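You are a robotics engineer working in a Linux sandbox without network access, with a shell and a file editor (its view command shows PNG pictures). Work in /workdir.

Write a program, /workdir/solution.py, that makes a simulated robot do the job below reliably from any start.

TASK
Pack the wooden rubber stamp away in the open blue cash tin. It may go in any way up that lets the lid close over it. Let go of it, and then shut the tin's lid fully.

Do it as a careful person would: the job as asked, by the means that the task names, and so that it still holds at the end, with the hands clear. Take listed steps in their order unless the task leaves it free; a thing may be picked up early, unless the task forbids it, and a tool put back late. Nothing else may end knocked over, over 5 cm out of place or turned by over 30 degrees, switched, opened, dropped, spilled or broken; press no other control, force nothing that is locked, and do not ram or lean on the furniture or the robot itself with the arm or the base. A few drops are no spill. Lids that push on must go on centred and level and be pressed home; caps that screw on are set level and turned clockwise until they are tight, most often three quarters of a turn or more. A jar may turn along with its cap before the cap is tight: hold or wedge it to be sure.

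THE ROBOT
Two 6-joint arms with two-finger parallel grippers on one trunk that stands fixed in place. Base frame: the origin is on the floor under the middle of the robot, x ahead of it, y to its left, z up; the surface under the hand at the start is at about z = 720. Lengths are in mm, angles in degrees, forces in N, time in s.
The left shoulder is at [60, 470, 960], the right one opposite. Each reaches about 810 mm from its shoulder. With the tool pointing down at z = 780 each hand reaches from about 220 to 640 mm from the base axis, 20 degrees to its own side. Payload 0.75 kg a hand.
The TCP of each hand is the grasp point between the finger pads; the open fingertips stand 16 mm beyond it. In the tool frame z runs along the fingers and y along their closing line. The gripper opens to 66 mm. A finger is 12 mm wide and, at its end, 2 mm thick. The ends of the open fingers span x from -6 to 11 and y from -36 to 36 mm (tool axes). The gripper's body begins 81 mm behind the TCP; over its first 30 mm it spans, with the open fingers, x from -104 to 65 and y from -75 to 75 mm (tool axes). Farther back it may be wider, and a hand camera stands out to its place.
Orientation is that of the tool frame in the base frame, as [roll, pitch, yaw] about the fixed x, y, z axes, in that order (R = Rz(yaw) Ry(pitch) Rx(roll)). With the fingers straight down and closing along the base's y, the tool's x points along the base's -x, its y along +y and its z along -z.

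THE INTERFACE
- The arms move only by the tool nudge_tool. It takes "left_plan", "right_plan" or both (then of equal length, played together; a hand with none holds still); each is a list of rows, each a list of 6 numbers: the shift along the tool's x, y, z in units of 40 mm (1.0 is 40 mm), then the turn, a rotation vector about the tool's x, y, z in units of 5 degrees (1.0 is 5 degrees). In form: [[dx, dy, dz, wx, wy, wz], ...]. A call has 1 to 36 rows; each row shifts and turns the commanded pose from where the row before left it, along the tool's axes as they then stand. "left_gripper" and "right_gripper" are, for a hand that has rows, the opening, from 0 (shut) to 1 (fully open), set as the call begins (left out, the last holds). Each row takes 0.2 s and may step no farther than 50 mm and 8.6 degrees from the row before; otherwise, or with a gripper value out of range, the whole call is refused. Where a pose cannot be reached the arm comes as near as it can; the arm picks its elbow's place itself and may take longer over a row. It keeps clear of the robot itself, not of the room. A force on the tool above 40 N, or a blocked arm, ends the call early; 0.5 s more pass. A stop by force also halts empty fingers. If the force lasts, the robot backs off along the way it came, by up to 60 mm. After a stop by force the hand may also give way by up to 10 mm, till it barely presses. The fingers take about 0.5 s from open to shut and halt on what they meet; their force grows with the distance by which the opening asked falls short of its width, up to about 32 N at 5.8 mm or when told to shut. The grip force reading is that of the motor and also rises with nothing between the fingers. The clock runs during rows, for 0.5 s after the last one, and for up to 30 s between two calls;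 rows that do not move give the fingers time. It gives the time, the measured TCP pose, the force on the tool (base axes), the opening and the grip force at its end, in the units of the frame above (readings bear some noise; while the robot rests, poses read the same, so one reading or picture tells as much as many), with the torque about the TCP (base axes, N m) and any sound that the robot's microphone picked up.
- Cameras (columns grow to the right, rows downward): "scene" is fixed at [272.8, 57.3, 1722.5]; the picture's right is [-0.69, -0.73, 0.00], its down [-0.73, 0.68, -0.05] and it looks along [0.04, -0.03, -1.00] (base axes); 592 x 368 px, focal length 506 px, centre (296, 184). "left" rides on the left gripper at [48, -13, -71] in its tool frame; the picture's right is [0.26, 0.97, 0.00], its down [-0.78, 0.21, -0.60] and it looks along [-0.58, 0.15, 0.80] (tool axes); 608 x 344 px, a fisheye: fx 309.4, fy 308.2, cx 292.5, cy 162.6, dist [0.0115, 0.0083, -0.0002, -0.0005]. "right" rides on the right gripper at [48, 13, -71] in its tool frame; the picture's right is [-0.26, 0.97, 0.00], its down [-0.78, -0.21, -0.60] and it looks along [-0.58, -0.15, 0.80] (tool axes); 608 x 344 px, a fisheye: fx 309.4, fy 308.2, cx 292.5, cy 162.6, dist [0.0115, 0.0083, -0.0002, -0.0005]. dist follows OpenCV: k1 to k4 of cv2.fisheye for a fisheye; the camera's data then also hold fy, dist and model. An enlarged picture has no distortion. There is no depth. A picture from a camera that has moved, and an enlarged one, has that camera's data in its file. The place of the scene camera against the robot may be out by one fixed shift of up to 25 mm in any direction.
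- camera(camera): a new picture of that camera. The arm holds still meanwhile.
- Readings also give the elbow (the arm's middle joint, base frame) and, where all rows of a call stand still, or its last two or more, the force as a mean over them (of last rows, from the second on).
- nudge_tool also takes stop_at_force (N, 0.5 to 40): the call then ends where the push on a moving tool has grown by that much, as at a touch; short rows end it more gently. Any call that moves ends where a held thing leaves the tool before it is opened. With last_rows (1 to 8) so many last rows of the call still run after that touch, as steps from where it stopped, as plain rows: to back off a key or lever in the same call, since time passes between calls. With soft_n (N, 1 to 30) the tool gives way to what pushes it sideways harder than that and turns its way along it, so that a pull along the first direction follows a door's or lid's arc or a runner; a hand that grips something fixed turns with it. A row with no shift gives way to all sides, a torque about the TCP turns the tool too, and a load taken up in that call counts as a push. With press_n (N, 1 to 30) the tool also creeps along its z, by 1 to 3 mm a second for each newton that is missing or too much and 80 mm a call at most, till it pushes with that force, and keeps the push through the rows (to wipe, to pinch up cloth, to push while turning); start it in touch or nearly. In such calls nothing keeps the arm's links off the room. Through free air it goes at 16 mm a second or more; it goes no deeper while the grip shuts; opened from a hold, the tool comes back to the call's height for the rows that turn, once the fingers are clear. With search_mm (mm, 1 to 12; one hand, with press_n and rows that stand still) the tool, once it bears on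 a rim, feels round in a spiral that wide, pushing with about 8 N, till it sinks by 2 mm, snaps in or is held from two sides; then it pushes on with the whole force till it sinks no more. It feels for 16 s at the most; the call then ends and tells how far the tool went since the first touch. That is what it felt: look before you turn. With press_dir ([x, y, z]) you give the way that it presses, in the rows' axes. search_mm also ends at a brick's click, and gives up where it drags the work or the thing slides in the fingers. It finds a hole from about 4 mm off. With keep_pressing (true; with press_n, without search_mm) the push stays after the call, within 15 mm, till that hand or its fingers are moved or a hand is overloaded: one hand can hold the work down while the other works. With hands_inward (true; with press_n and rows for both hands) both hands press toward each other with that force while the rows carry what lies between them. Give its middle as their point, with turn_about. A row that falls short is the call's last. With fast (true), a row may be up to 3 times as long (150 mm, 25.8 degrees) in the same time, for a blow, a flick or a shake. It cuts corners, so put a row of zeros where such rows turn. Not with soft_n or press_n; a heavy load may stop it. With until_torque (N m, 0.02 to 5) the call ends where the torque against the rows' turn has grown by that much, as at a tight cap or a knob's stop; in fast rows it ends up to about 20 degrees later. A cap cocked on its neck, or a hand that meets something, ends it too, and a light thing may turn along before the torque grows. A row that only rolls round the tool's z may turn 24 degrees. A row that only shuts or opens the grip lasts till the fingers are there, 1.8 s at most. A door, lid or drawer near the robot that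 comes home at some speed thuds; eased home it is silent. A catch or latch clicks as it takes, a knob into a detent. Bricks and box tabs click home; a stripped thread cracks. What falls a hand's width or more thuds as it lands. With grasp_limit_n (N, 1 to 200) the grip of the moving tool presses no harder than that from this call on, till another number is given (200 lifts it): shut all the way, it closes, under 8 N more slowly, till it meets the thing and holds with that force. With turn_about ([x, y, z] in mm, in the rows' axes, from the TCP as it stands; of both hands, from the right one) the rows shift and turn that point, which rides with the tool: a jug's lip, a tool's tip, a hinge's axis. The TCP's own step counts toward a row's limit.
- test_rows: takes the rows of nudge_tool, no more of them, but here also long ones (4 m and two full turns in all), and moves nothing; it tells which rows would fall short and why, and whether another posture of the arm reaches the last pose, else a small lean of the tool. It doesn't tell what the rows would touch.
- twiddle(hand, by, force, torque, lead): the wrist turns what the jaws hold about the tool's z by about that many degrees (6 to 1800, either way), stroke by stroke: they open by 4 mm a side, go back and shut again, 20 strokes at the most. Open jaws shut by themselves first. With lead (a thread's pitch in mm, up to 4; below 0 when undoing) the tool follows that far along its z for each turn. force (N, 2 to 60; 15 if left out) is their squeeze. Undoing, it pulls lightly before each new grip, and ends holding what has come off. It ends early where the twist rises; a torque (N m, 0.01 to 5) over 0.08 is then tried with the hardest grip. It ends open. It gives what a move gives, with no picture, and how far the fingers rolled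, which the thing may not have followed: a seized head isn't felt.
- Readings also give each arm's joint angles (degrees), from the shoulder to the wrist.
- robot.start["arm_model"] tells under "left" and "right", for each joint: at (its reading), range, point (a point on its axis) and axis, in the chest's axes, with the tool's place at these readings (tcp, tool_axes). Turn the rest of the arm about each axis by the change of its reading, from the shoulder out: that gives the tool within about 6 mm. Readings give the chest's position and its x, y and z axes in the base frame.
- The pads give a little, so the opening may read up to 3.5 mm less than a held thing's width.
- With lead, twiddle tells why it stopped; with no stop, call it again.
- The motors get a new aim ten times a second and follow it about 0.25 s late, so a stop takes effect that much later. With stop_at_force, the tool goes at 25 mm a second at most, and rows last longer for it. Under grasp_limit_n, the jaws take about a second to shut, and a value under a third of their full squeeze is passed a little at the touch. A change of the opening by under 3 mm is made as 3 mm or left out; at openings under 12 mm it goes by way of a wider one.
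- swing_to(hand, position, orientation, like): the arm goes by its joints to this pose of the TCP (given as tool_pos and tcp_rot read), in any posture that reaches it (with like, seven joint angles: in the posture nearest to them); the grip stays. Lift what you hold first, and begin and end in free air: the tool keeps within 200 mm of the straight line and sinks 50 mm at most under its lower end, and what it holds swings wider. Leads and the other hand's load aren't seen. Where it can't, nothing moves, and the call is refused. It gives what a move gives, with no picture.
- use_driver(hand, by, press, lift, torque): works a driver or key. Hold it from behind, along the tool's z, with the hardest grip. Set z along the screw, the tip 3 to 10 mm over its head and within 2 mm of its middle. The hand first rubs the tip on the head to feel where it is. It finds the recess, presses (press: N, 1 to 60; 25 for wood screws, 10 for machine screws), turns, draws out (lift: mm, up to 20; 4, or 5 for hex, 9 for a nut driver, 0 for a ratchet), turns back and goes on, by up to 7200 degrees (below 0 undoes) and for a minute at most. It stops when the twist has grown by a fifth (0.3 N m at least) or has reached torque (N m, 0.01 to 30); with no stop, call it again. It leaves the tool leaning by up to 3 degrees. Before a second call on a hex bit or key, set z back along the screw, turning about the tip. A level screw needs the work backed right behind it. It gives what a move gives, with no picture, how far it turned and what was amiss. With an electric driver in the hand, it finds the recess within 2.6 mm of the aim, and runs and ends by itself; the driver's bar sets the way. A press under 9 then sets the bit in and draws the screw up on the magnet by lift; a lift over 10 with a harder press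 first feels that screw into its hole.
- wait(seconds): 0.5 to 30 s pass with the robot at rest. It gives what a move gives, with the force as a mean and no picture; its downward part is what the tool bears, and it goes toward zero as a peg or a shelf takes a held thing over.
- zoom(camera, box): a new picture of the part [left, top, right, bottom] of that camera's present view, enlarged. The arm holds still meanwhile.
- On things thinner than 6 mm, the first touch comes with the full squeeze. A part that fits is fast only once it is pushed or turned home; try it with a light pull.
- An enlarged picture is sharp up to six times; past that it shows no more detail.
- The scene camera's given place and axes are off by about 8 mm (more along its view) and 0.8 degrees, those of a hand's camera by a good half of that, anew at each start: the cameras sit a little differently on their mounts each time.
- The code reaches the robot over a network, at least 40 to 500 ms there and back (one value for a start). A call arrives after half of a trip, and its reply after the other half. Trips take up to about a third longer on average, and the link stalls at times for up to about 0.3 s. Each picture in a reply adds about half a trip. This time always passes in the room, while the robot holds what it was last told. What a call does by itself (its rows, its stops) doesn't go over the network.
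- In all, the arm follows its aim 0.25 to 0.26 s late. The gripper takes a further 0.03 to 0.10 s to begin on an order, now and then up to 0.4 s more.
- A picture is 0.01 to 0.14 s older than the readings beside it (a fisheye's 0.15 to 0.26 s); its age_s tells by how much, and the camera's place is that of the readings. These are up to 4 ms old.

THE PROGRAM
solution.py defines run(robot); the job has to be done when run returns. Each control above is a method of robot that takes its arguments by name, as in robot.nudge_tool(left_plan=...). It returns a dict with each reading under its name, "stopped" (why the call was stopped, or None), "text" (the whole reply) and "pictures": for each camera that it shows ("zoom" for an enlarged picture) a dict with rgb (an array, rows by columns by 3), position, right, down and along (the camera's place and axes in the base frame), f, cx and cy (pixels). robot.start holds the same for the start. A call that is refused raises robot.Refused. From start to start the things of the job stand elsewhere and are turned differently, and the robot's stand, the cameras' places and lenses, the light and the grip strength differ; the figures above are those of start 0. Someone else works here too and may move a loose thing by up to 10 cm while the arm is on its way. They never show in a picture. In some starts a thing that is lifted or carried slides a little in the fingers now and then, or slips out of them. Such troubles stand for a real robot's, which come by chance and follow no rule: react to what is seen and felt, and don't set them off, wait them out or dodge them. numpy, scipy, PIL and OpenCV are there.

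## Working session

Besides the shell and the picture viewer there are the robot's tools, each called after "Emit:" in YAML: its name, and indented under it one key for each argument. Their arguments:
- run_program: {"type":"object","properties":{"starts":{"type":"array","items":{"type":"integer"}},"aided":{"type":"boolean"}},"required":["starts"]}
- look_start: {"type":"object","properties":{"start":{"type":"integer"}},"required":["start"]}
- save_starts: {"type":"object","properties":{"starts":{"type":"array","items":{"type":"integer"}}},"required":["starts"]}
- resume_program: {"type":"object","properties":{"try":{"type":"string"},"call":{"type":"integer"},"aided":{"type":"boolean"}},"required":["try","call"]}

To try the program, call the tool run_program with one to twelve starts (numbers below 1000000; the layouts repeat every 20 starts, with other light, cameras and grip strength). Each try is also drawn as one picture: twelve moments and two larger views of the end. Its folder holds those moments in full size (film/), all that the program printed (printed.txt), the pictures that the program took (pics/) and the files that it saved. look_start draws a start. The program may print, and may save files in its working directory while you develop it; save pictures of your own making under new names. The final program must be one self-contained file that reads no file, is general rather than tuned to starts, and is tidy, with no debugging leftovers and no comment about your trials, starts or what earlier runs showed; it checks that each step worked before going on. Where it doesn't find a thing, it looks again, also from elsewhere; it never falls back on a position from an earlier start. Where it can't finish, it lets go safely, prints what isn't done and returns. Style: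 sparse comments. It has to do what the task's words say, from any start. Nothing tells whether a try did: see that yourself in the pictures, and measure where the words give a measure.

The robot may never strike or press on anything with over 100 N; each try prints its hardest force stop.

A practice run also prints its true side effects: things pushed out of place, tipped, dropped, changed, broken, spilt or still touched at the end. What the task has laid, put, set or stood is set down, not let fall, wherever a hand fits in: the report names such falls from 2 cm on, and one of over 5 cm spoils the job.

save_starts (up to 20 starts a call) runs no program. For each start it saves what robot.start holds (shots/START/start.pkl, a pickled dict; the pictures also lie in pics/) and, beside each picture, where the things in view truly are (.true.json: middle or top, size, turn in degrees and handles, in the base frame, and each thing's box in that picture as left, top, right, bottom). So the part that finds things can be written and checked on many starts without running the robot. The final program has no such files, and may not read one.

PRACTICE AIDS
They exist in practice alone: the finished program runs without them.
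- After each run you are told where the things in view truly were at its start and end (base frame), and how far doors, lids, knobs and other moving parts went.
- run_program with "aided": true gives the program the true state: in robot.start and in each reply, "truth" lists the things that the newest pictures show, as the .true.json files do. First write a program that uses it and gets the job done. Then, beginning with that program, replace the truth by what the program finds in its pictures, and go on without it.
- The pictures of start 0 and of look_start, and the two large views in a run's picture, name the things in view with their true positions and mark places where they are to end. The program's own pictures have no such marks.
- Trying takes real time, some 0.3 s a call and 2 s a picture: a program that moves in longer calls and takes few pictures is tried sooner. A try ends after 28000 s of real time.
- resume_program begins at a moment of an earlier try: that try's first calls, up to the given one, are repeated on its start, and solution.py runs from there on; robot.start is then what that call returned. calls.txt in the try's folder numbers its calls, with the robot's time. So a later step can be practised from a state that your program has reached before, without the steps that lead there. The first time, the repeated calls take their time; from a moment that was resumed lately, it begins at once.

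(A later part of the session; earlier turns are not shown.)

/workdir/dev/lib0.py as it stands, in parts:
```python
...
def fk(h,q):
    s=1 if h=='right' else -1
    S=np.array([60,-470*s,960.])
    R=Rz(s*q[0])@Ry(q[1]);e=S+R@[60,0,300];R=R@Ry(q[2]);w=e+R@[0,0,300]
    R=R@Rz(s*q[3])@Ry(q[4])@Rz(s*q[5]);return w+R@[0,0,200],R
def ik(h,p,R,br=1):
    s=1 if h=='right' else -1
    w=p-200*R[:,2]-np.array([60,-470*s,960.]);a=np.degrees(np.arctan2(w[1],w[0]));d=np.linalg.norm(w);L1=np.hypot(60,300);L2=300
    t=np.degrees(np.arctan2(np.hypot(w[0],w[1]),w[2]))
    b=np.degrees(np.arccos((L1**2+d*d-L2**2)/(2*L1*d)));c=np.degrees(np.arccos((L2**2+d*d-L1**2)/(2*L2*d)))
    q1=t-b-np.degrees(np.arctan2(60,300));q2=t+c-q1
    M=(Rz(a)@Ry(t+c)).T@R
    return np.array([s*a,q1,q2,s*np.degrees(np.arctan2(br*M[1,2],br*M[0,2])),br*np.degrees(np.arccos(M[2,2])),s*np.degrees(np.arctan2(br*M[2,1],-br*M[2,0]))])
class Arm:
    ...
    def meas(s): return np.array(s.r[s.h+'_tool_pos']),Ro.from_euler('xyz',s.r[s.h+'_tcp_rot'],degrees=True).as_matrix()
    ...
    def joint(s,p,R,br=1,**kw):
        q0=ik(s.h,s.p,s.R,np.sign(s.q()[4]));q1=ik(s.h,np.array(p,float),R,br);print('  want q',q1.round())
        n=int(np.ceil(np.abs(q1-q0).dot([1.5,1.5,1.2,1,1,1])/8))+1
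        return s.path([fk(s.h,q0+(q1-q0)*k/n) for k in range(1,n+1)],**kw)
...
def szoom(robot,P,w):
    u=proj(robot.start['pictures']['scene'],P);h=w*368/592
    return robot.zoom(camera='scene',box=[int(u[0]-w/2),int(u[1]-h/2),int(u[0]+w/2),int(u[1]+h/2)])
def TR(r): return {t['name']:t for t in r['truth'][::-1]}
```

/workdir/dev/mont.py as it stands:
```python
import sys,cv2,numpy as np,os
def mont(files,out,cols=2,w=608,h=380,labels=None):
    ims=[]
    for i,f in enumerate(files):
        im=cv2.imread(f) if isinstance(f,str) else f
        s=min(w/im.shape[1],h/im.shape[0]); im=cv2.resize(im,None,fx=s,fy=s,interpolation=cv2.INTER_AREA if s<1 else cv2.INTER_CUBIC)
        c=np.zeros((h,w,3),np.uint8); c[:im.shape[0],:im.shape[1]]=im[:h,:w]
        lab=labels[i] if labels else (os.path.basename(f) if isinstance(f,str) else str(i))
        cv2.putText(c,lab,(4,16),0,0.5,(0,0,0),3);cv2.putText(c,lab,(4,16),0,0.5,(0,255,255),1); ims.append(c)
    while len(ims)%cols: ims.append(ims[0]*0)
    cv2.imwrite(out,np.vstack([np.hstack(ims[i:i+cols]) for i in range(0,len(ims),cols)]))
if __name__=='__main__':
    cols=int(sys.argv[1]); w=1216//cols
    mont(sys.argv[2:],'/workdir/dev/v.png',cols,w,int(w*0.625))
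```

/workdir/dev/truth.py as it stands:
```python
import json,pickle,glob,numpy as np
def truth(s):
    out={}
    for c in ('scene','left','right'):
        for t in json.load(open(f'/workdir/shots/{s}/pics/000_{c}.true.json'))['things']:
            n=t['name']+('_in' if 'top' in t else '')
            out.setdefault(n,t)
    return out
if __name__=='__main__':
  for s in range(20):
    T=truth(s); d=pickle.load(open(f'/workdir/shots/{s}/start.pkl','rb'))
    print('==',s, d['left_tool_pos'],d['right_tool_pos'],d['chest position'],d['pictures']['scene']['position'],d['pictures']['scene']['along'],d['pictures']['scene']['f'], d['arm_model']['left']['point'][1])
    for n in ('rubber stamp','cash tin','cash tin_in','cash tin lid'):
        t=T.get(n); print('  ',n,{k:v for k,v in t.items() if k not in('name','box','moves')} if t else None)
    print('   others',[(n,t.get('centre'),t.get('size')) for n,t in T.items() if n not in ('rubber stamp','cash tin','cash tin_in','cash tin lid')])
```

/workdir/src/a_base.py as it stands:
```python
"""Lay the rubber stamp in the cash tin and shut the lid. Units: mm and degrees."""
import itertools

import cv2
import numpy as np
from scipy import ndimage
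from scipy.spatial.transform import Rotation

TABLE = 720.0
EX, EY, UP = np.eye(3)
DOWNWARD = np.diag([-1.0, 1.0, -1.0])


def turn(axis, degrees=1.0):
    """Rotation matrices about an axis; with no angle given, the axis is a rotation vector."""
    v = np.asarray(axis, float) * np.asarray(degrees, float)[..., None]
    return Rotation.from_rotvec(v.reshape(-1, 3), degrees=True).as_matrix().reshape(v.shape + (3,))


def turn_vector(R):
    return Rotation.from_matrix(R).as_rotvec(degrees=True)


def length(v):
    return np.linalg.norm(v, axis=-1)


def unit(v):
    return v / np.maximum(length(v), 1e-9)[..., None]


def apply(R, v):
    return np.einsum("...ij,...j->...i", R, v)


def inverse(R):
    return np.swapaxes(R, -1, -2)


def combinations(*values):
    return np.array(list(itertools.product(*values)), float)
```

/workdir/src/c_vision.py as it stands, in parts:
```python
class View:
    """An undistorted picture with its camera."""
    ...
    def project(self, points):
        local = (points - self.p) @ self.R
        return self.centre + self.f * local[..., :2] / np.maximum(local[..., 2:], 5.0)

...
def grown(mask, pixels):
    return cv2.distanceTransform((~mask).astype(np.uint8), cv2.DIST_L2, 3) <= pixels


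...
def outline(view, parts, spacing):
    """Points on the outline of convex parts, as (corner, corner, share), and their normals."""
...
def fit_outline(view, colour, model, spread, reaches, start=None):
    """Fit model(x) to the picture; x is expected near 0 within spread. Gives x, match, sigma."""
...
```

View /workdir/dev/v.png

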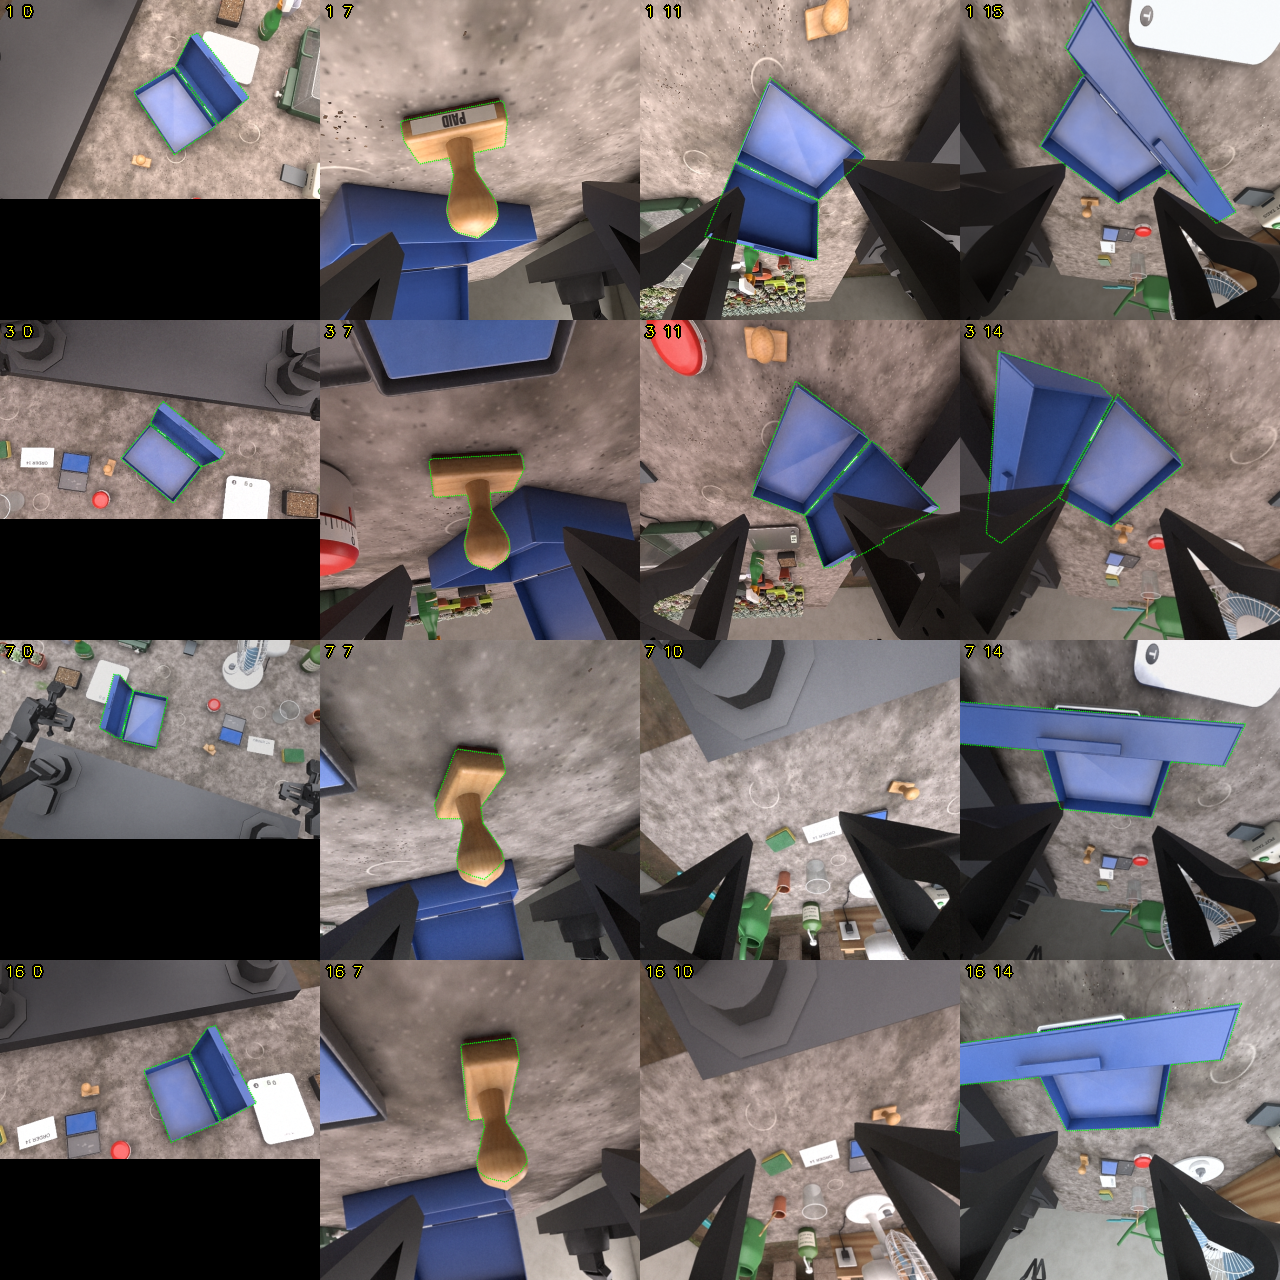

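```bash
cd /workdir; cat > src/b_shapes.py <<'E'
class Box:
    def __init__(self, p, R, x, y, z):
        low, high = np.transpose([x, y, z]).astype(float)
        self.centre, self.R, self.half = p + R @ (low + high) / 2, R, (high - low) / 2

    def corners(self):
        return self.centre + (combinations(*[(-1, 1)] * 3) * self.half) @ self.R.T

    def distance(self, points):
        d = np.abs((points - self.centre) @ self.R) - self.half
        return length(np.maximum(d, 0)) + np.minimum(d.max(-1), 0)


class Tin:
    """Origin under its middle, x along the hinge, y toward the front."""

    HALF_X, HALF_Y, RIM, FLOOR, LID_DEPTH, WIDE_OPEN = 125, 84, 53, 4, 28.5, 105.0
    HINGE = np.array([0, -86.0, 54.0])

    def __init__(self, xy, yaw, angle):
        self.p, self.yaw, self.angle = np.array([xy[0], xy[1], TABLE]), yaw, angle
        self.R = turn(UP, yaw)

    def changed(self, x):
        return Tin(self.p[:2] + x[:2], self.yaw + x[2], self.angle + x[3])

    def lid_frame(self, angle):
        return self.p + self.R @ self.HINGE, self.R @ turn(EX, angle)

    def body(self):
        x, y = self.HALF_X, self.HALF_Y
        return Box(self.p, self.R, (-x, x), (-y, y), (0, self.RIM))

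    def walls(self):
        x, y = self.HALF_X, self.HALF_Y
        spans = [((-x, x), (y - 3, y)), ((-x, x), (-y, 3 - y)),
                 ((x - 3, x), (-y, y)), ((-x, 3 - x), (-y, y))]
        return [Box(self.p, self.R, *span, (0, self.RIM)) for span in spans]

    def lid(self):
        """The shell, its front lip and its handle."""
        frame, x, front = self.lid_frame(self.angle), self.HALF_X, 2 * self.HALF_Y + 2
        return [Box(*frame, (-x, x), (2, front), (0, self.LID_DEPTH)),
                Box(*frame, (-37, 37), (front - 2, front + 7), (3, 9)),
                Box(*frame, (-53, 53), (82, 90), (self.LID_DEPTH, 46))]

    def parts(self):
        shell, lip, _ = self.lid()
        hinge = Box(*self.lid_frame(self.angle / 2), (-124, 124), (0, 3), (-4, 3))
        return [box.corners() for box in (self.body(), shell, lip, hinge)]


class Stamp:
    """Origin in the middle of the sole, x along the block, z toward the knob."""

    KNOB = np.array([0, 0, 62.5])
    PROFILE = [(8.5, 17), (7.1, 37.5), (14, 55), (15.6, 61), (15.1, 67), (11.7, 72), (0.5, 78)]

    def __init__(self, p, R):
        self.p, self.R = p, R
        self.knob = p + R @ self.KNOB

    def parts(self):
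        around = turn(UP, np.arange(0, 360, 15))[:, :, 0]
        rings = [r * around + z * UP for r, z in self.PROFILE]
        block = [combinations(*[(-1, 1)] * 3) * ([29.8, 14.8, 5.4] + 1.2 * e) + 10.8 * UP
                 for e in np.eye(3)]
        return [self.p + np.vstack(part) @ self.R.T for part in (block, rings[:2], rings[1:])]


SHOULDER = np.array([60.0, -470.0, 960.0])
UPPER_ARM, FOREARM, HAND = np.array([60.0, 0, 300.0]), 300.0, 200.0
JOINT_LOW = np.array([-60, -80, 24, -170, -95, -170.0])
JOINT_HIGH = np.array([110, 67, 165, 170, 108, 170.0])
FULL_OPENING = 66.0


def forward(side, q):
    """TCP, tool axes and elbow for joint angles; side is 1 for the right arm, -1 for the left."""
    q = np.moveaxis(np.asarray(q, float), -1, 0)
    R = turn(UP, side * q[0]) @ turn(EY, q[1])
    elbow = SHOULDER * [1, side, 1] + R @ UPPER_ARM
    R = R @ turn(EY, q[2])
    wrist = elbow + FOREARM * R[..., 2]
    R = R @ turn(UP, side * q[3]) @ turn(EY, q[4]) @ turn(UP, side * q[5])
    return wrist + HAND * R[..., 2], R, elbow


def joints_for(side, p, R, bend):
    """Joint angles for a pose, the wrist bent to the side given; NaN when out of reach."""
    w = p - HAND * R[..., 2] - SHOULDER * [1, side, 1]
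    d, upper = length(w), length(UPPER_ARM)
    heading = np.degrees(np.arctan2(w[..., 1], w[..., 0]))
    lean = np.degrees(np.arctan2(length(w[..., :2]), w[..., 2]))

    def corner(near, far):
        return np.degrees(np.arccos(np.clip((near ** 2 + d ** 2 - far ** 2) / (2 * near * d), -1, 1)))

    shoulder = lean - corner(upper, FOREARM) - np.degrees(np.arctan2(UPPER_ARM[0], UPPER_ARM[2]))
    pitch = lean + corner(FOREARM, upper)
    M = inverse(turn(UP, heading) @ turn(EY, pitch)) @ R
    wrist = np.degrees([side * np.arctan2(bend * M[..., 1, 2], bend * M[..., 0, 2]),
                        bend * np.arccos(np.clip(M[..., 2, 2], -1, 1)),
                        side * np.arctan2(bend * M[..., 2, 1], -bend * M[..., 2, 0])])
    q = np.stack([side * heading, shoulder, pitch - shoulder, *wrist], -1)
    return np.where((d < upper + FOREARM)[..., None], q, np.nan)


def joint_room(q):
    return np.nan_to_num(np.minimum(q - JOINT_LOW, JOINT_HIGH - q).min(-1), nan=-99.0)


def finger_balls(opening):
    """Balls (x, y, z, radius) that fill the fingers, in tool axes."""
    sections = [(4, 1, 13, 3), (5, 4, 4, 5), (7, 7, -8, 7), (9, 11, -22, 10), (14, 14, -42, 13),
                (9, 15, -62, 13)]
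    return np.array([(sx * x + 1, sy * (opening / 2 + y), z, r)
                     for x, y, z, r in sections for sx in (-1, 1) for sy in (-1, 1)])


def body_balls(side):
    rail = [(x, y, -85, 17) for x in (-8, 8) for y in np.linspace(-62, 62, 6)]
    camera = [(53, 14 * side, -80, 14), (32, 7 * side, -86, 9)]
    bracket = [(x, y, z, 19) for x, z in ((-80, -122), (-100, -110)) for y in (-10, 10)]
    wrist = [(-55, 0, -125, 16), (-12, 0, -115, 28), (0, 0, -152, 31), (0, 0, -195, 33)]
    return np.array(rail + camera + bracket + wrist, float)


def place_balls(side, q, balls):
    """Centres and radii of the hand's balls and of some along the forearm."""
    p, R, elbow = forward(side, q)
    wrist = (p - HAND * R[..., 2])[..., None, :]
    forearm = wrist + (elbow[..., None, :] - wrist) * np.linspace(0.15, 1, 7)[:, None]
    hand = p[..., None, :] + balls[:, :3] @ inverse(R)
    return np.concatenate([hand, forearm], -2), np.r_[balls[:, 3], np.full(7, 35.0)]


E
cat src/a_base.py src/b_shapes.py dev/lib0.py - > solution.py <<'E'
def run(robot):
    import functools;globals()['print']=functools.partial(print,file=open('out.txt','w',buffering=1))
    L=Arm(robot,'left');A=Arm(robot,'right');log=[]
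    def keep(tag,r,arm=None,**k):
        log.append(dict(tag=tag,pic=list(r['pictures'].values())[0],truth=r['truth'],pose=arm.meas() if arm else None,q=arm.q() if arm else None,hand=arm.h if arm else None,**k))
    L.joint([230,420,1100],D);A.joint([230,-420,1100],D)
    r=robot.camera(camera='scene');keep('scene',r);T=TR(r)
    tin=Tin(T['cash tin']['top'],T['cash tin']['yaw'],105)
    keep('szoom',szoom(robot,tin.p+[0,0,80],340))
    boxes=[tin.body()]+tin.lid()+[Box(0*UP,np.eye(3),(-300,175),(-650,650),(0,825)),Box(0*UP,np.eye(3),(700,1500),(-950,950),(0,1100)),Box(0*UP,np.eye(3),(450,1500),(450,950),(0,1000)),Box(0*UP,np.eye(3),(-700,1500),(-950,950),(0,790))]
    rng=np.random.default_rng(1)
    for arm,side in ((A,1),(L,-1)):
        balls=np.vstack([finger_balls(66),body_balls(side)])
        def clear(q):
            c,r=place_balls(side,q,balls);return (np.min([b.distance(c) for b in boxes],0)-r).min(-1)
        Q=rng.uniform([0,-20,30,-160,-70,-165],[75,62,150,160,100,165],(60000,6));Q=Q[np.abs(Q[:,4])>20]
        p,R,_=forward(side,Q);d=tin.p+[0,0,70]-p-R@[48,0,-71]
        ok=((unit(d)*(R@unit(np.array([-0.1,-0.12*side,1])))).sum(1)>0.97)&(length(d)<380)&(length(d)>200)&(R[:,2,2]<-0.4)
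        Q=Q[ok];Q=Q[clear(Q)>25];print(len(Q));n=0;home=arm.q()
        def go(q1):
            q0=ik(arm.h,arm.p,arm.R,np.sign(arm.q()[4]));m=int(np.ceil(np.abs(q1-q0).dot([1.5,1.5,1.2,1,1,1])/8))+1
            path=np.linspace(q0,q1,m+1)[1:]
            if clear(path).min()<25 or np.abs(q1-q0).max()>200: return False
            arm.path([fk(arm.h,q) for q in path]+[fk(arm.h,q1)]*2);print('   dq',(arm.q()-q1).round(),'from',q0.round());return q0
        for q in Q:
            q0=go(q)
            if q0 is False: continue
            keep('tinz',robot.zoom(camera=arm.h,box=[60,0,540,200]),arm,q0=q0);n+=1
            if n>=22 and go(home) is not False: break
    pickle.dump(log,open('log.pkl','wb'))
E
```

```text
(no output)
```

Emit:
run_program:
  starts: [0,21,48]
  aided: true

```text
start 0: the program ran to its end; ended at 512 s after 128 calls; force stops 0; side effects: none; picture: runs/006_start0/film.png
truly, at the start (base frame, mm): rubber stamp middle [307.0, -163.0, 759.0], turned 97.0 degrees; cash tin top [455.0, 37.0, 724.0], turned 170.0 degrees; cash tin lid middle [477.0, 165.0, 854.0], turned to 105.0 degrees (shut 0.0, open 105.0); cash tin middle [455.0, 37.0, 746.0], turned 170.0 degrees; bench scale tare button middle [514.0, 275.0, 739.0], slid to -0.0 (shut 0.0, open 2.0); dial middle [640.0, -215.0, 768.0], turned to 0.0 degrees (shut 0.0, open 355.0); kitchen timer middle [640.0, -215.0, 737.0], turned -90.0 degrees; ink pad middle [560.0, -340.0, 728.0], turned -90.0 degrees
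truly, at the end (base frame, mm): rubber stamp middle [307.0, -163.0, 759.0], turned 97.0 degrees; cash tin top [455.0, 37.0, 724.0], turned 170.0 degrees; cash tin lid middle [477.0, 165.0, 854.0], turned to 105.0 degrees (shut 0.0, open 105.0)
truly, parts that move: cash tin lid turns from 0 (shut) to 105 (open) degrees: 105 at the start, 105 to 105 on the way, 105 at the end; bench scale tare button slides from 0 (shut) to 2 (open) mm: -0 at the start, -0 to -0 on the way, -0 at the end; dial turns from 0 (shut) to 355 (open) degrees: 0 at the start, 0 to 0 on the way, 0 at the end; desk fan speed dial turns from 0 (shut) to 120 (open) degrees: 0 at the start, 0 to 0 on the way, 0 at the end; desk fan vanes turns from 0 (shut) to 180 (open) degrees: 0 at the start, 0 to 0 on the way, 0 at the end; thermostat dial turns from 0 (shut) to 180 (open) degrees: 0 at the start, 0 to 0 on the way, 0 at the end; plant mister trigger turns from 0 (shut) to 20 (open) degrees: -0 at the start, -0 to -0 on the way, -0 at the end

start 21: the program ran to its end; ended at 491 s after 124 calls; force stops 0; side effects: none; picture: runs/006_start21/film.png
truly, at the start (base frame, mm): rubber stamp middle [381.0, -136.0, 759.0], turned 6.0 degrees; cash tin top [428.0, 64.0, 724.0], turned 143.0 degrees; cash tin lid middle [507.0, 167.0, 854.0], turned to 105.0 degrees (shut 0.0, open 105.0); cash tin middle [428.0, 64.0, 746.0], turned 143.0 degrees; dial middle [590.0, -215.0, 768.0], turned to 0.0 degrees (shut 0.0, open 355.0); ink pad middle [510.0, -340.0, 728.0], turned -90.0 degrees; kitchen timer middle [590.0, -215.0, 737.0], turned -90.0 degrees; bench scale middle [550.0, 330.0, 729.0], turned -90.0 degrees
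truly, at the end (base frame, mm): rubber stamp middle [381.0, -136.0, 759.0], turned 6.0 degrees; cash tin top [428.0, 64.0, 724.0], turned 143.0 degrees; cash tin lid middle [507.0, 167.0, 854.0], turned to 105.0 degrees (shut 0.0, open 105.0)
truly, parts that move: cash tin lid turns from 0 (shut) to 105 (open) degrees: 105 at the start, 105 to 105 on the way, 105 at the end; dial turns from 0 (shut) to 355 (open) degrees: 0 at the start, 0 to 0 on the way, 0 at the end; desk fan speed dial turns from 0 (shut) to 120 (open) degrees: 0 at the start, 0 to 0 on the way, 0 at the end; desk fan vanes turns from 0 (shut) to 180 (open) degrees: 0 at the start, 0 to 0 on the way, 0 at the end; thermostat dial turns from 0 (shut) to 180 (open) degrees: 0 at the start, 0 to 0 on the way, 0 at the end; printer power key slides from 0 (shut) to 4 (open) mm: -0 at the start, -0 to -0 on the way, -0 at the end; printer print key slides from 0 (shut) to 4 (open) mm: -0 at the start, -0 to -0 on the way, -0 at the end; bench scale tare button slides from 0 (shut) to 2 (open) mm: -0 at the start, -0 to -0 on the way, -0 at the end

start 48: the program crashed; ended at 15 s after 5 calls; force stops 0; side effects: none; picture: runs/006_start48/film.png
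truly, at the start (base frame, mm): rubber stamp middle [306.0, -205.0, 759.0], turned -119.0 degrees; cash tin top [539.0, -53.0, 724.0], turned -5.0 degrees; cash tin lid middle [527.0, -183.0, 854.0], turned to 105.0 degrees (shut 0.0, open 105.0); cash tin middle [539.0, -53.0, 746.0], turned -5.0 degrees; bench scale tare button middle [464.0, 275.0, 739.0], slid to -0.0 (shut 0.0, open 2.0)
truly, at the end (base frame, mm): rubber stamp middle [306.0, -205.0, 759.0], turned -119.0 degrees; cash tin top [539.0, -53.0, 724.0], turned -5.0 degrees; cash tin lid middle [527.0, -183.0, 854.0], turned to 105.0 degrees (shut 0.0, open 105.0)
truly, parts that move: cash tin lid turns from 0 (shut) to 105 (open) degrees: 105 at the start, 105 to 105 on the way, 105 at the end; bench scale tare button slides from 0 (shut) to 2 (open) mm: -0 at the start, -0 to -0 on the way, -0 at the end
Traceback (most recent call last):
  File "solution.py", line 241, in run
    keep('szoom',szoom(robot,tin.p+[0,0,80],340))
                 ~~~~~^^^^^^^^^^^^^^^^^^^^^^^^^^
  File "solution.py", line 231, in szoom
    return robot.zoom(camera='scene',box=[int(u[0]-w/2),int(u[1]-h/2),int(u[0]+w/2),int(u[1]+h/2)])
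           ~~~~~~~~~~^^^^^^^^^^^^^^^^^^^^^^^^^^^^^^^^^^^^^^^^^^^^^^^^^^^^^^^^^^^^^^^^^^^^^^^^^^^^^^
Refused: 381 is not a number from 0 to 368
```

```bash
cd /workdir; grep dq runs/006_start*/out.txt | awk '{print}' | python3 -c "
import sys,re,numpy as np
for l in sys.stdin:
    d=np.array([float(x) for x in re.search(r'\[(.*?)\]',l).group(1).split()])
    if np.abs(d).max()>4: print(l.strip()[5:])
"; cat > dev/env.py <<'E'
import sys,pickle,glob,time;sys.path.insert(0,'/workdir/dev')
for f in sorted(glob.glob('/workdir/src/*.py')): exec(compile(open(f).read(),f,'exec'))
from mont import mont
from truth import truth
np.set_printoptions(precision=1,suppress=True,linewidth=200)
def overlay(v,parts,im=None,col=(0,255,0)):
    if im is None:
        im=v.rgb[...,::-1].copy();im[v.hidden]=im[v.hidden]*0.7+np.array([0,0,70])
    a,b,s,n=outline(v,parts,4);P=v.project(np.vstack(parts));P=P[a]*(1-s)+P[b]*s
    for p in P: cv2.circle(im,tuple(int(round(t)) for t in p),1,col,-1)
    return im
def undist(pic,f=420.,cx=300.,cy=260.,w=600,h=340):
    u,v=np.meshgrid(np.arange(w),np.arange(h));x=(u-cx)/f;y=(v-cy)/f;r=np.hypot(x,y)+1e-9;t=np.arctan(r);k=pic['dist']
    td=t*(1+k[0]*t**2+k[1]*t**4+k[2]*t**6+k[3]*t**8)
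    rgb=cv2.remap(pic['rgb'],(pic['cx']+pic['f']*x*td/r).astype('f4'),(pic['cy']+pic['fy']*y*td/r).astype('f4'),cv2.INTER_CUBIC,borderMode=cv2.BORDER_REPLICATE)
    return dict(pic,rgb=rgb,f=f,cx=cx,cy=cy)
E
cat > dev/fing.py <<'E'
exec(open('/workdir/dev/env.py').read())
def fingers(s,o=66):
    x0,x1,yi,yo,a,b,c,d=s
    return [np.vstack([combinations((x0,x1),(k*(o/2+yi),k*(o/2+yo)),(16,)),combinations((a,b),(k*(o/2+c),k*(o/2+d)),(-14,))]) for k in(-1,1)]
S=np.array([-6,7,0,2,-16,17,3,16.])
views=[]
for s in range(20):
    d=pickle.load(open(f'shots/{s}/start.pkl','rb'))
    for h in('left','right'):
        v=View(undist(d['pictures'][h]));R=Rotation.from_euler('xyz',d[h+'_tcp_rot'],degrees=True).as_matrix();p=np.array(d[h+'_tool_pos'])
        v.p=R.T@(v.p-p);v.R=R.T@v.R;v.dark=np.clip((4.9-v.log.max(2))/0.8,0,1);views.append(v)
print(np.array([v.p for v in views[:6]]))
X=np.zeros((40,3))
for it in range(4):
    ds=[];qs=[]
    for i,v in enumerate(views):
        X[i],q,_=fit_outline(v,v.dark,lambda x:[f-x for f in fingers(S)],[4,4,4],[40,30,20,12,8,5] if it==0 else [10,6,4],X[i]);qs.append(q)
        x,q,_=fit_outline(v,v.dark,lambda x:[f-X[i]-x[:3] for f in fingers(S+x[3:])],[.5]*3+[1]*8,[8,5,4]);ds.append(x[3:])
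    S=S+np.median(ds,0);print(S,'mean',X.mean(0),'std',X.std(0),np.round([np.min(qs),np.median(qs)],2))
print('L',X[::2].mean(0),'R',X[1::2].mean(0))
mont([overlay(v,[f-X[i] for f in fingers(S)]) for i,v in enumerate(views[:6])],'dev/v.png',2,600,340)
E
python3 dev/fing.py
```

```text
[[ 48.4 -12.4 -70.3]
 [ 48.4  12.8 -71.2]
 [ 48.  -12.4 -70.4]
 [ 48.7  13.2 -71.5]
 [ 48.7 -12.6 -70.5]
 [ 48.3  12.4 -71.4]]
[ -5.2   8.4  -0.1   2.5 -16.   14.7   2.7  15.7] mean [-4.1  0.1  9.9] std [4.5 3.1 4. ] [0.3 0.4]
[ -4.5   8.4  -0.4   2.5 -15.9  14.3   2.6  15.7] mean [-3.9  0.1  9.5] std [4.5 3.2 4.5] [0.5 0.7]
[ -3.9   8.3  -0.7   2.4 -15.8  14.1   2.5  15.8] mean [-3.9  0.1  9.2] std [4.5 3.2 4.5] [0.5 0.7]
[ -3.2   8.2  -1.    2.  -15.7  13.9   2.4  15.9] mean [-4.   0.1  9. ] std [4.5 3.2 4.4] [0.5 0.7]
L [-3.4  1.8  8.1] R [-4.6 -1.6  9.9]
```

View /workdir/dev/v.png

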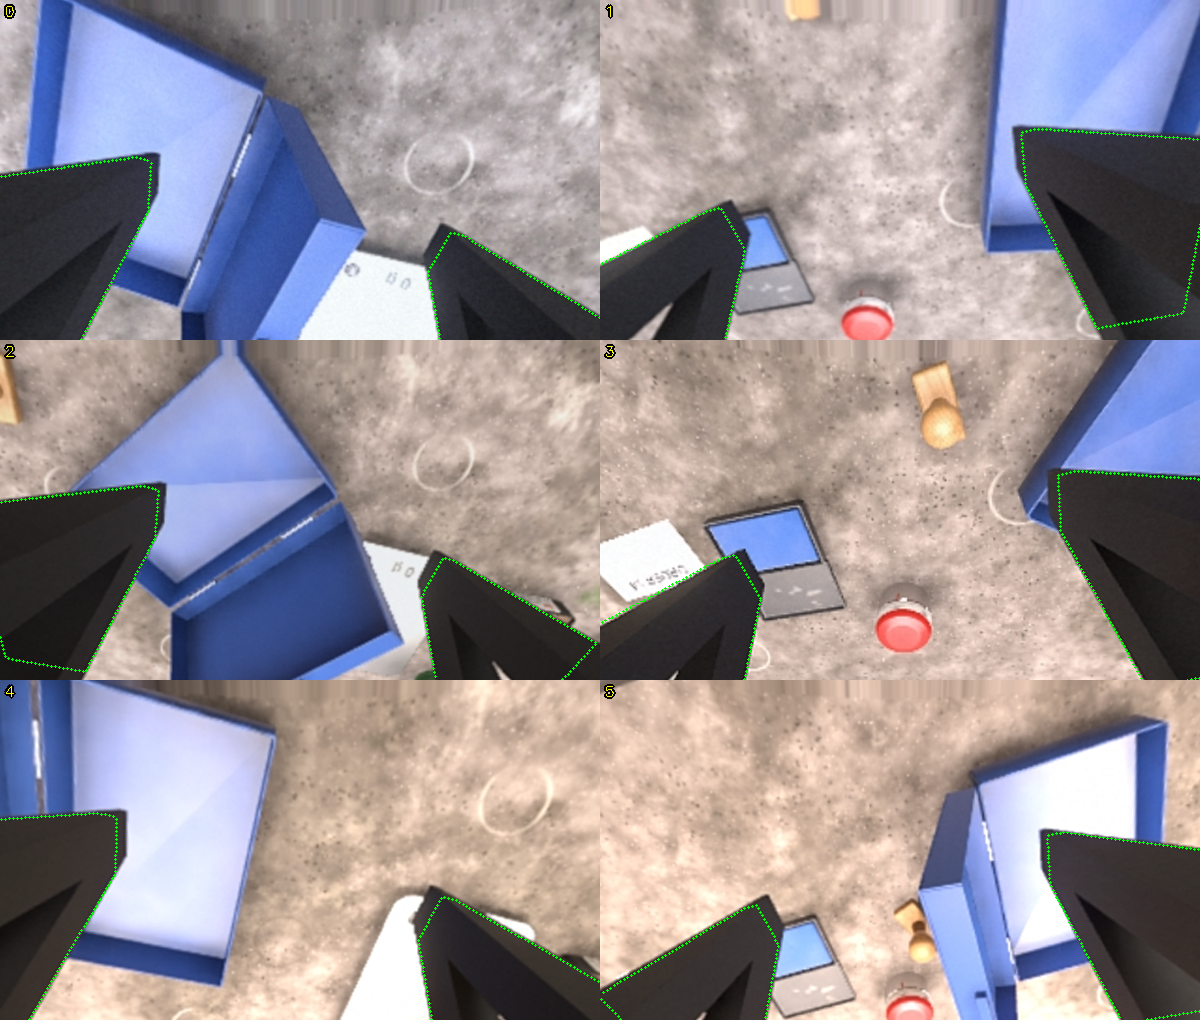

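```bash
cd /workdir; python3 - <<'E'
s=open('dev/fing.py').read()
s=s.replace("x0,x1,yi,yo,a,b,c,d=s","x0,x1,yi,yo,a,b,c,d,zt=s").replace("(16,))","(zt,))").replace("S=np.array([-6,7,0,2,-16,17,3,16.])","S=np.array([-5,8,1,3,-14,17,5,18.,17])").replace("[1]*8","[1]*9").replace("range(4):\n    ds","range(12):\n    ds")
s=s.replace("        x,q,_=fit_outline(v,v.dark,lambda x:[f-X[i]-x[:3]","    M=X-X.mean(0)\n    M[::2]-=M[::2].mean(0);M[1::2]-=M[1::2].mean(0)\n    for i,v in enumerate(views):\n        x,q,_=fit_outline(v,v.dark,lambda x:[f-M[i]-x[:3]").replace("[.5]*3+[1]*9,[8,5,4]","[.05]*3+[1]*9,[25,18,12,8,5,4]").replace("else [10,6,4]","else [20,14,10,6,4]")
s=s.replace("views[:6])],'dev","views[:2])],'dev")
open('dev/fing.py','w').write(s)
E
python3 dev/fing.py | tail -7
```

```text
[ -3.7   6.8   3.    4.8 -16.5  14.3   6.4  19.   22.1] mean [ 0.5  0.1 -1. ] std [5.  3.  5.1] [0.6 0.7]
[ -3.9   6.6   3.1   4.9 -16.9  14.2   6.5  19.2  22.6] mean [ 0.4  0.1 -0.9] std [5.1 3.  5.2] [0.6 0.7]
[ -4.    6.5   3.2   5.1 -17.1  14.1   6.6  19.4  23. ] mean [ 0.4  0.1 -0.7] std [5.1 3.  5.2] [0.6 0.7]
[ -4.2   6.3   3.3   5.1 -17.3  14.    6.7  19.7  23.4] mean [ 0.4  0.1 -0.6] std [5.1 3.  5.2] [0.6 0.7]
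[ -4.4   6.2   3.4   5.2 -17.4  14.    6.7  19.9  23.7] mean [ 0.4  0.1 -0.5] std [5.1 3.  5.2] [0.6 0.7]
[ -4.5   6.1   3.5   5.3 -17.6  13.8   6.8  20.1  24. ] mean [ 0.3  0.1 -0.4] std [5.1 3.  5.2] [0.5 0.7]
L [ 1.1  0.3 -1.6] R [-0.4  0.   0.8]
```

View /workdir/dev/v.png

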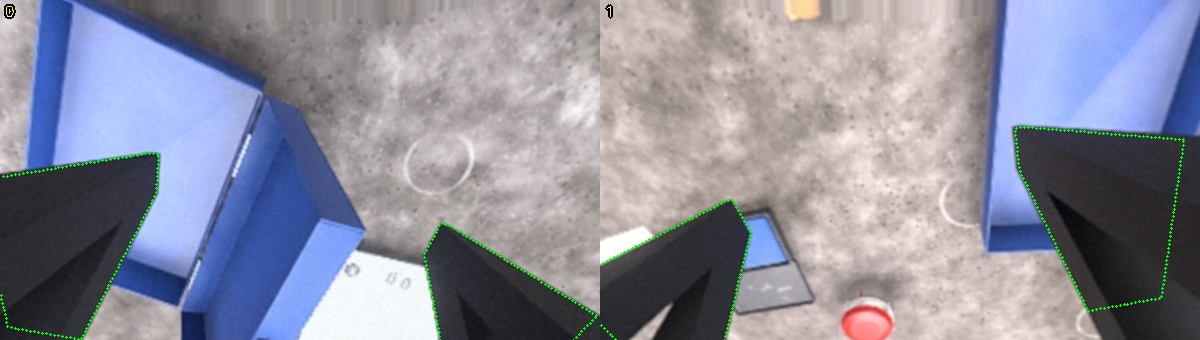

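```bash
cd /workdir; sed -i 's/S=np.array(\[-5,8,1,3,-14,17,5,18.,17\])/S=np.array([0,9.6,.4,2,-10.5,15.7,3,14.,16])/; s/\[1\]\*9/[1]*8+[.001]/; s/range(12)/range(5)/' dev/fing.py; python3 dev/fing.py | tail -3
cat > dev/err.py <<'E'
exec(open('/workdir/dev/env.py').read())
def fingers(s=(0,9.6,.4,2,-10.5,15.7,3,14.,16),o=66):
    x0,x1,yi,yo,a,b,c,d,zt=s
    return [np.vstack([combinations((x0,x1),(k*(o/2+yi),k*(o/2+yo)),(zt,)),combinations((a,b),(k*(o/2+c),k*(o/2+d)),(-14,))]) for k in(-1,1)]
out=[];ims=[];labs=[]
for s in (0,21):
    log=pickle.load(open(f'runs/006_start{s}/log.pkl','rb'));T={t['name']:t for t in log[0]['truth'][::-1]}
    piv=np.array(T['cash tin lid']['axis'])
    tin=Tin(T['cash tin']['top'],T['cash tin']['yaw'],105)
    for h,side in(('right',1),('left',-1)):
        E=[e for e in log if e['hand']==h];ms=[]
        for e in E[:8]:
            v=View(e['pic']);p,R=e['pose'];dark=np.clip((4.9-v.log.max(2))/0.8,0,1)*(1-v.blue)
            x,q,_=fit_outline(v,dark,lambda x:[p+(f-x)@R.T for f in fingers()],[5,4,5],[25,18,12,8,5,4]);ms.append(np.r_[x+R.T@(v.p-p),q*10])
        ms=np.array(ms);m=np.median(ms[:,:3],0);print(s,h,'mount',m,ms.std(0),ms[:,3].mean())
        for i,e in enumerate(E):
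            v=View(e['pic']);p,R=e['pose'];v.p=p+R@m
            v.hidden=grown(ndimage.binary_opening((v.rgb.max(2)<75)&(v.blue<0.5),iterations=3),4)
            def mv(x): Q=turn(x[3:6]);return [(a-p-x[:3])@Q+p for a in tin.parts()]
            sp0=np.array([12]*3+[4]*3)
            x,q,sg=max((fit_outline(v,v.blue,mv,sp0,[40,30,20,12,8,5,4],np.random.RandomState(k).randn(6)*sp0*0.6*(k>0)) for k in range(3)),key=lambda t:t[1])
            if i%3==0: print(i,round(q,2),x,sg,e['q'].round())
            out.append(dict(s=s,side=side,q=e['q'],q0=e['q0'],p=p,R=R,x=x,match=q,sg=sg))
            if i in(2,9): ims.append(overlay(v,mv(x)));labs.append(f'{s}{h}{i} {q:.2f}')
pickle.dump(out,open('dev/err.pkl','wb'));mont(ims,'dev/v.png',4,320,320,labs)
E
python3 dev/err.py
```

```text
[ -0.4   9.4   1.5   3.1 -10.4  15.6   4.1  14.7  16. ] mean [ 1.5  0.1 -3.7] std [4.8 3.  4.9] [0.5 0.7]
[ -0.3   9.4   1.5   3.2 -10.5  15.5   4.1  14.9  16. ] mean [ 1.5  0.1 -3.6] std [4.8 3.  4.9] [0.5 0.7]
L [ 2.2  0.9 -4.7] R [ 0.8 -0.7 -2.5]
0 right mount [ 45.9  17.6 -72.6] [0.7 0.3 2.7 1.1] 4.733011784110444
0 0.97 [-5.5  7.3  3.1 -1.5 -2.3  1.5] [2.1 1.8 1.9 0.3 0.3 0.2] [ 50.  -8. 120.  26.  23. -27.]
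3 0.96 [-2.4  2.  -3.6 -1.4 -2.1  1.5] [1.1 0.7 0.4 0.2 0.3 0.1] [34. 36. 80. 52. 45. 51.]
6 0.95 [-5.7  4.7 -3.7 -1.2 -1.9  1.5] [0.6 0.9 1.2 0.4 0.2 0.1] [ 72.  34.  80. 144. -59. 102.]
9 0.97 [-1.4  2.9 -0.9 -0.9 -2.4  1.6] [1.4 1.1 1.1 0.2 0.3 0.1] [48. 18. 86.  4. 45. 89.]
12 0.98 [-3.5 -0.1 -1.8 -1.6 -1.1  2.7] [2.6 1.5 3.3 0.5 0.3 0.3] [  34.    0.  112. -137.  -47.   27.]
15 0.97 [-7.6  1.1 -3.4 -1.6 -1.5  2.4] [1.1 0.5 1.1 0.2 0.1 0.2] [ 15.  32. 112.  89.  57. 149.]
18 0.98 [-7.   6.9  2.4 -1.9 -2.   1.9] [2.1 1.4 3.  0.4 0.5 0.2] [  59.   -4.  134.  -89.   20. -148.]
21 0.95 [-7.4  5.2  2.7 -1.3 -1.7  1.9] [1.1 1.2 2.1 0.3 0.3 0.2] [ 64.  12. 137.  26. -34. 134.]
0 left mount [ 52.2 -13.1 -70.4] [1.1 1.1 3.7 1. ] 4.6543444746156135
0 1.0 [-0.4 -0.2  2.5 -2.1  0.  -0.1] [0.7 0.4 0.4 0.1 0.2 0.1] [35. 39. 46.  7. 84. 89.]
3 0.97 [ 0.1  0.8  2.3 -1.7  0.5  0.4] [0.5 1.1 0.4 0.2 0.1 0.1] [49.  9. 94.  5. 48. 42.]
6 0.96 [-3.1  9.1 -4.2  1.   1.3  1.6] [0.8 0.5 0.3 0.1 0.2 0.1] [  63.   -1.  120.  148.  -30. -143.]
9 0.94 [ 0.9 -0.8  8.6 -1.6 -0.3  0.6] [3.8 2.1 3.5 0.6 0.5 0.2] [28. 27. 61. 30. 72. 14.]
12 0.99 [ 2.7  0.6  6.1 -2.  -0.3  0.8] [3.2 0.4 1.7 0.2 0.5 0.2] [27. 25. 69. 32. 67. 13.]
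15 0.89 [ 0.4  4.8  7.5 -1.8  0.2  1.4] [0.7 0.4 0.4 0.1 0.1 0.1] [ 19.  -6. 145. -76. -40. 121.]
18 0.94 [ 3.   3.7  4.2 -1.7 -0.3  1.3] [1.  0.3 0.6 0.1 0.2 0.1] [ 25.   8.  97.  40.  49. 111.]
21 1.0 [-2.8  1.9  2.2 -1.5  1.   0.6] [0.8 0.6 1.3 0.2 0.2 0.2] [ 60.  -3. 123. -19.  26. -69.]
21 right mount [ 45.8  13.6 -71.7] [0.2 0.1 1.2 0.6] 4.03213674429206
0 0.94 [-1.8  4.8 -5.9 -3.6 -1.7  3.1] [2.  1.8 1.4 0.3 0.3 0.2] [ 50.  -8. 120.  26.  22. -26.]
3 0.99 [-1.9 -0.3 -7.  -3.6 -2.4  2.8] [1.7 1.3 1.4 0.3 0.2 0.2] [ 50.  -6. 122.   4.  24. 113.]
6 0.99 [-7.3  4.4 -5.  -2.3  0.2  5.4] [4.5 1.3 2.2 0.5 0.8 0.7] [  36.   17.  119.   98.   43. -138.]
9 0.93 [ 1.2  0.6 -3.7 -3.9 -1.9  2.1] [2.  1.5 1.9 0.3 0.5 0.2] [48. 17. 87.  4. 44. 89.]
12 0.97 [-0.1  8.5  7.7 -3.1 -2.5  2.1] [1.1 1.4 1.5 0.3 0.3 0.2] [ 70.  15. 108. -68.  34. 162.]
15 0.94 [-0.2  4.  -9.5 -4.2 -0.7  2.1] [1.5 1.5 1.2 0.3 0.2 0.2] [ 33.  31.  62.  36.  69. -24.]
18 0.99 [ 1.1  2.9 -6.  -3.  -2.6  2.5] [1.7 1.9 1.8 0.4 0.3 0.2] [  46.   -1.  116. -153.  -26.  -27.]
21 0.97 [-5.3  1.  -9.3 -3.6 -1.2  2.6] [1.7 2.  2.7 0.6 0.3 0.2] [ 28.  13.  93.  41.  64. -30.]
21 left mount [ 50.6 -10.  -79.3] [1.4 1.1 5.3 0.5] 4.768004606963705
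0 0.94 [-1.  -1.8 -4.8  1.4 -0.2  0.1] [1.6 1.3 1.  0.3 0.4 0.3] [ 47.  -8. 130.  28.  22. -23.]
3 0.9 [ 2.8 -1.9 -2.8  0.6 -1.4  0.7] [0.4 0.4 0.3 0.1 0.2 0.1] [ 57.  17.  99. 154. -40. -40.]
6 0.99 [-4.9 -1.2 -6.6  1.4 -0.8  1. ] [0.9 1.1 0.9 0.3 0.2 0.2] [  46.    2.  123.   -8.   28. -148.]
9 1.0 [ 1.7  0.9 -0.1  1.5  0.3  0.1] [2.6 1.3 3.2 0.4 0.7 0.3] [ 59.   3. 120.  -9.  28. -83.]
12 0.99 [ 1.4 -0.2 -5.4  2.3 -0.8  1.2] [0.7 0.9 0.5 0.2 0.2 0.1] [ 54.   6.  99.  -4.  49. 129.]
15 0.86 [ 3.8 -1.3 -0.9  1.3  0.1 -0. ] [4.6 1.3 2.9 0.4 1.  0.5] [ 55.   6. 115. -23.  26. -45.]
18 0.94 [ 2.3  1.3 -3.3  1.2 -0.5  0.6] [1.3 1.1 0.6 0.2 0.3 0.2] [ 51.  -5. 127. -27.  22.  98.]
21 0.98 [ 0.3 -4.3 -3.2  0.5 -2.   0.5] [0.9 0.9 1.  0.2 0.2 0.1] [ 68.  -4. 118. 138. -51.   1.]
```

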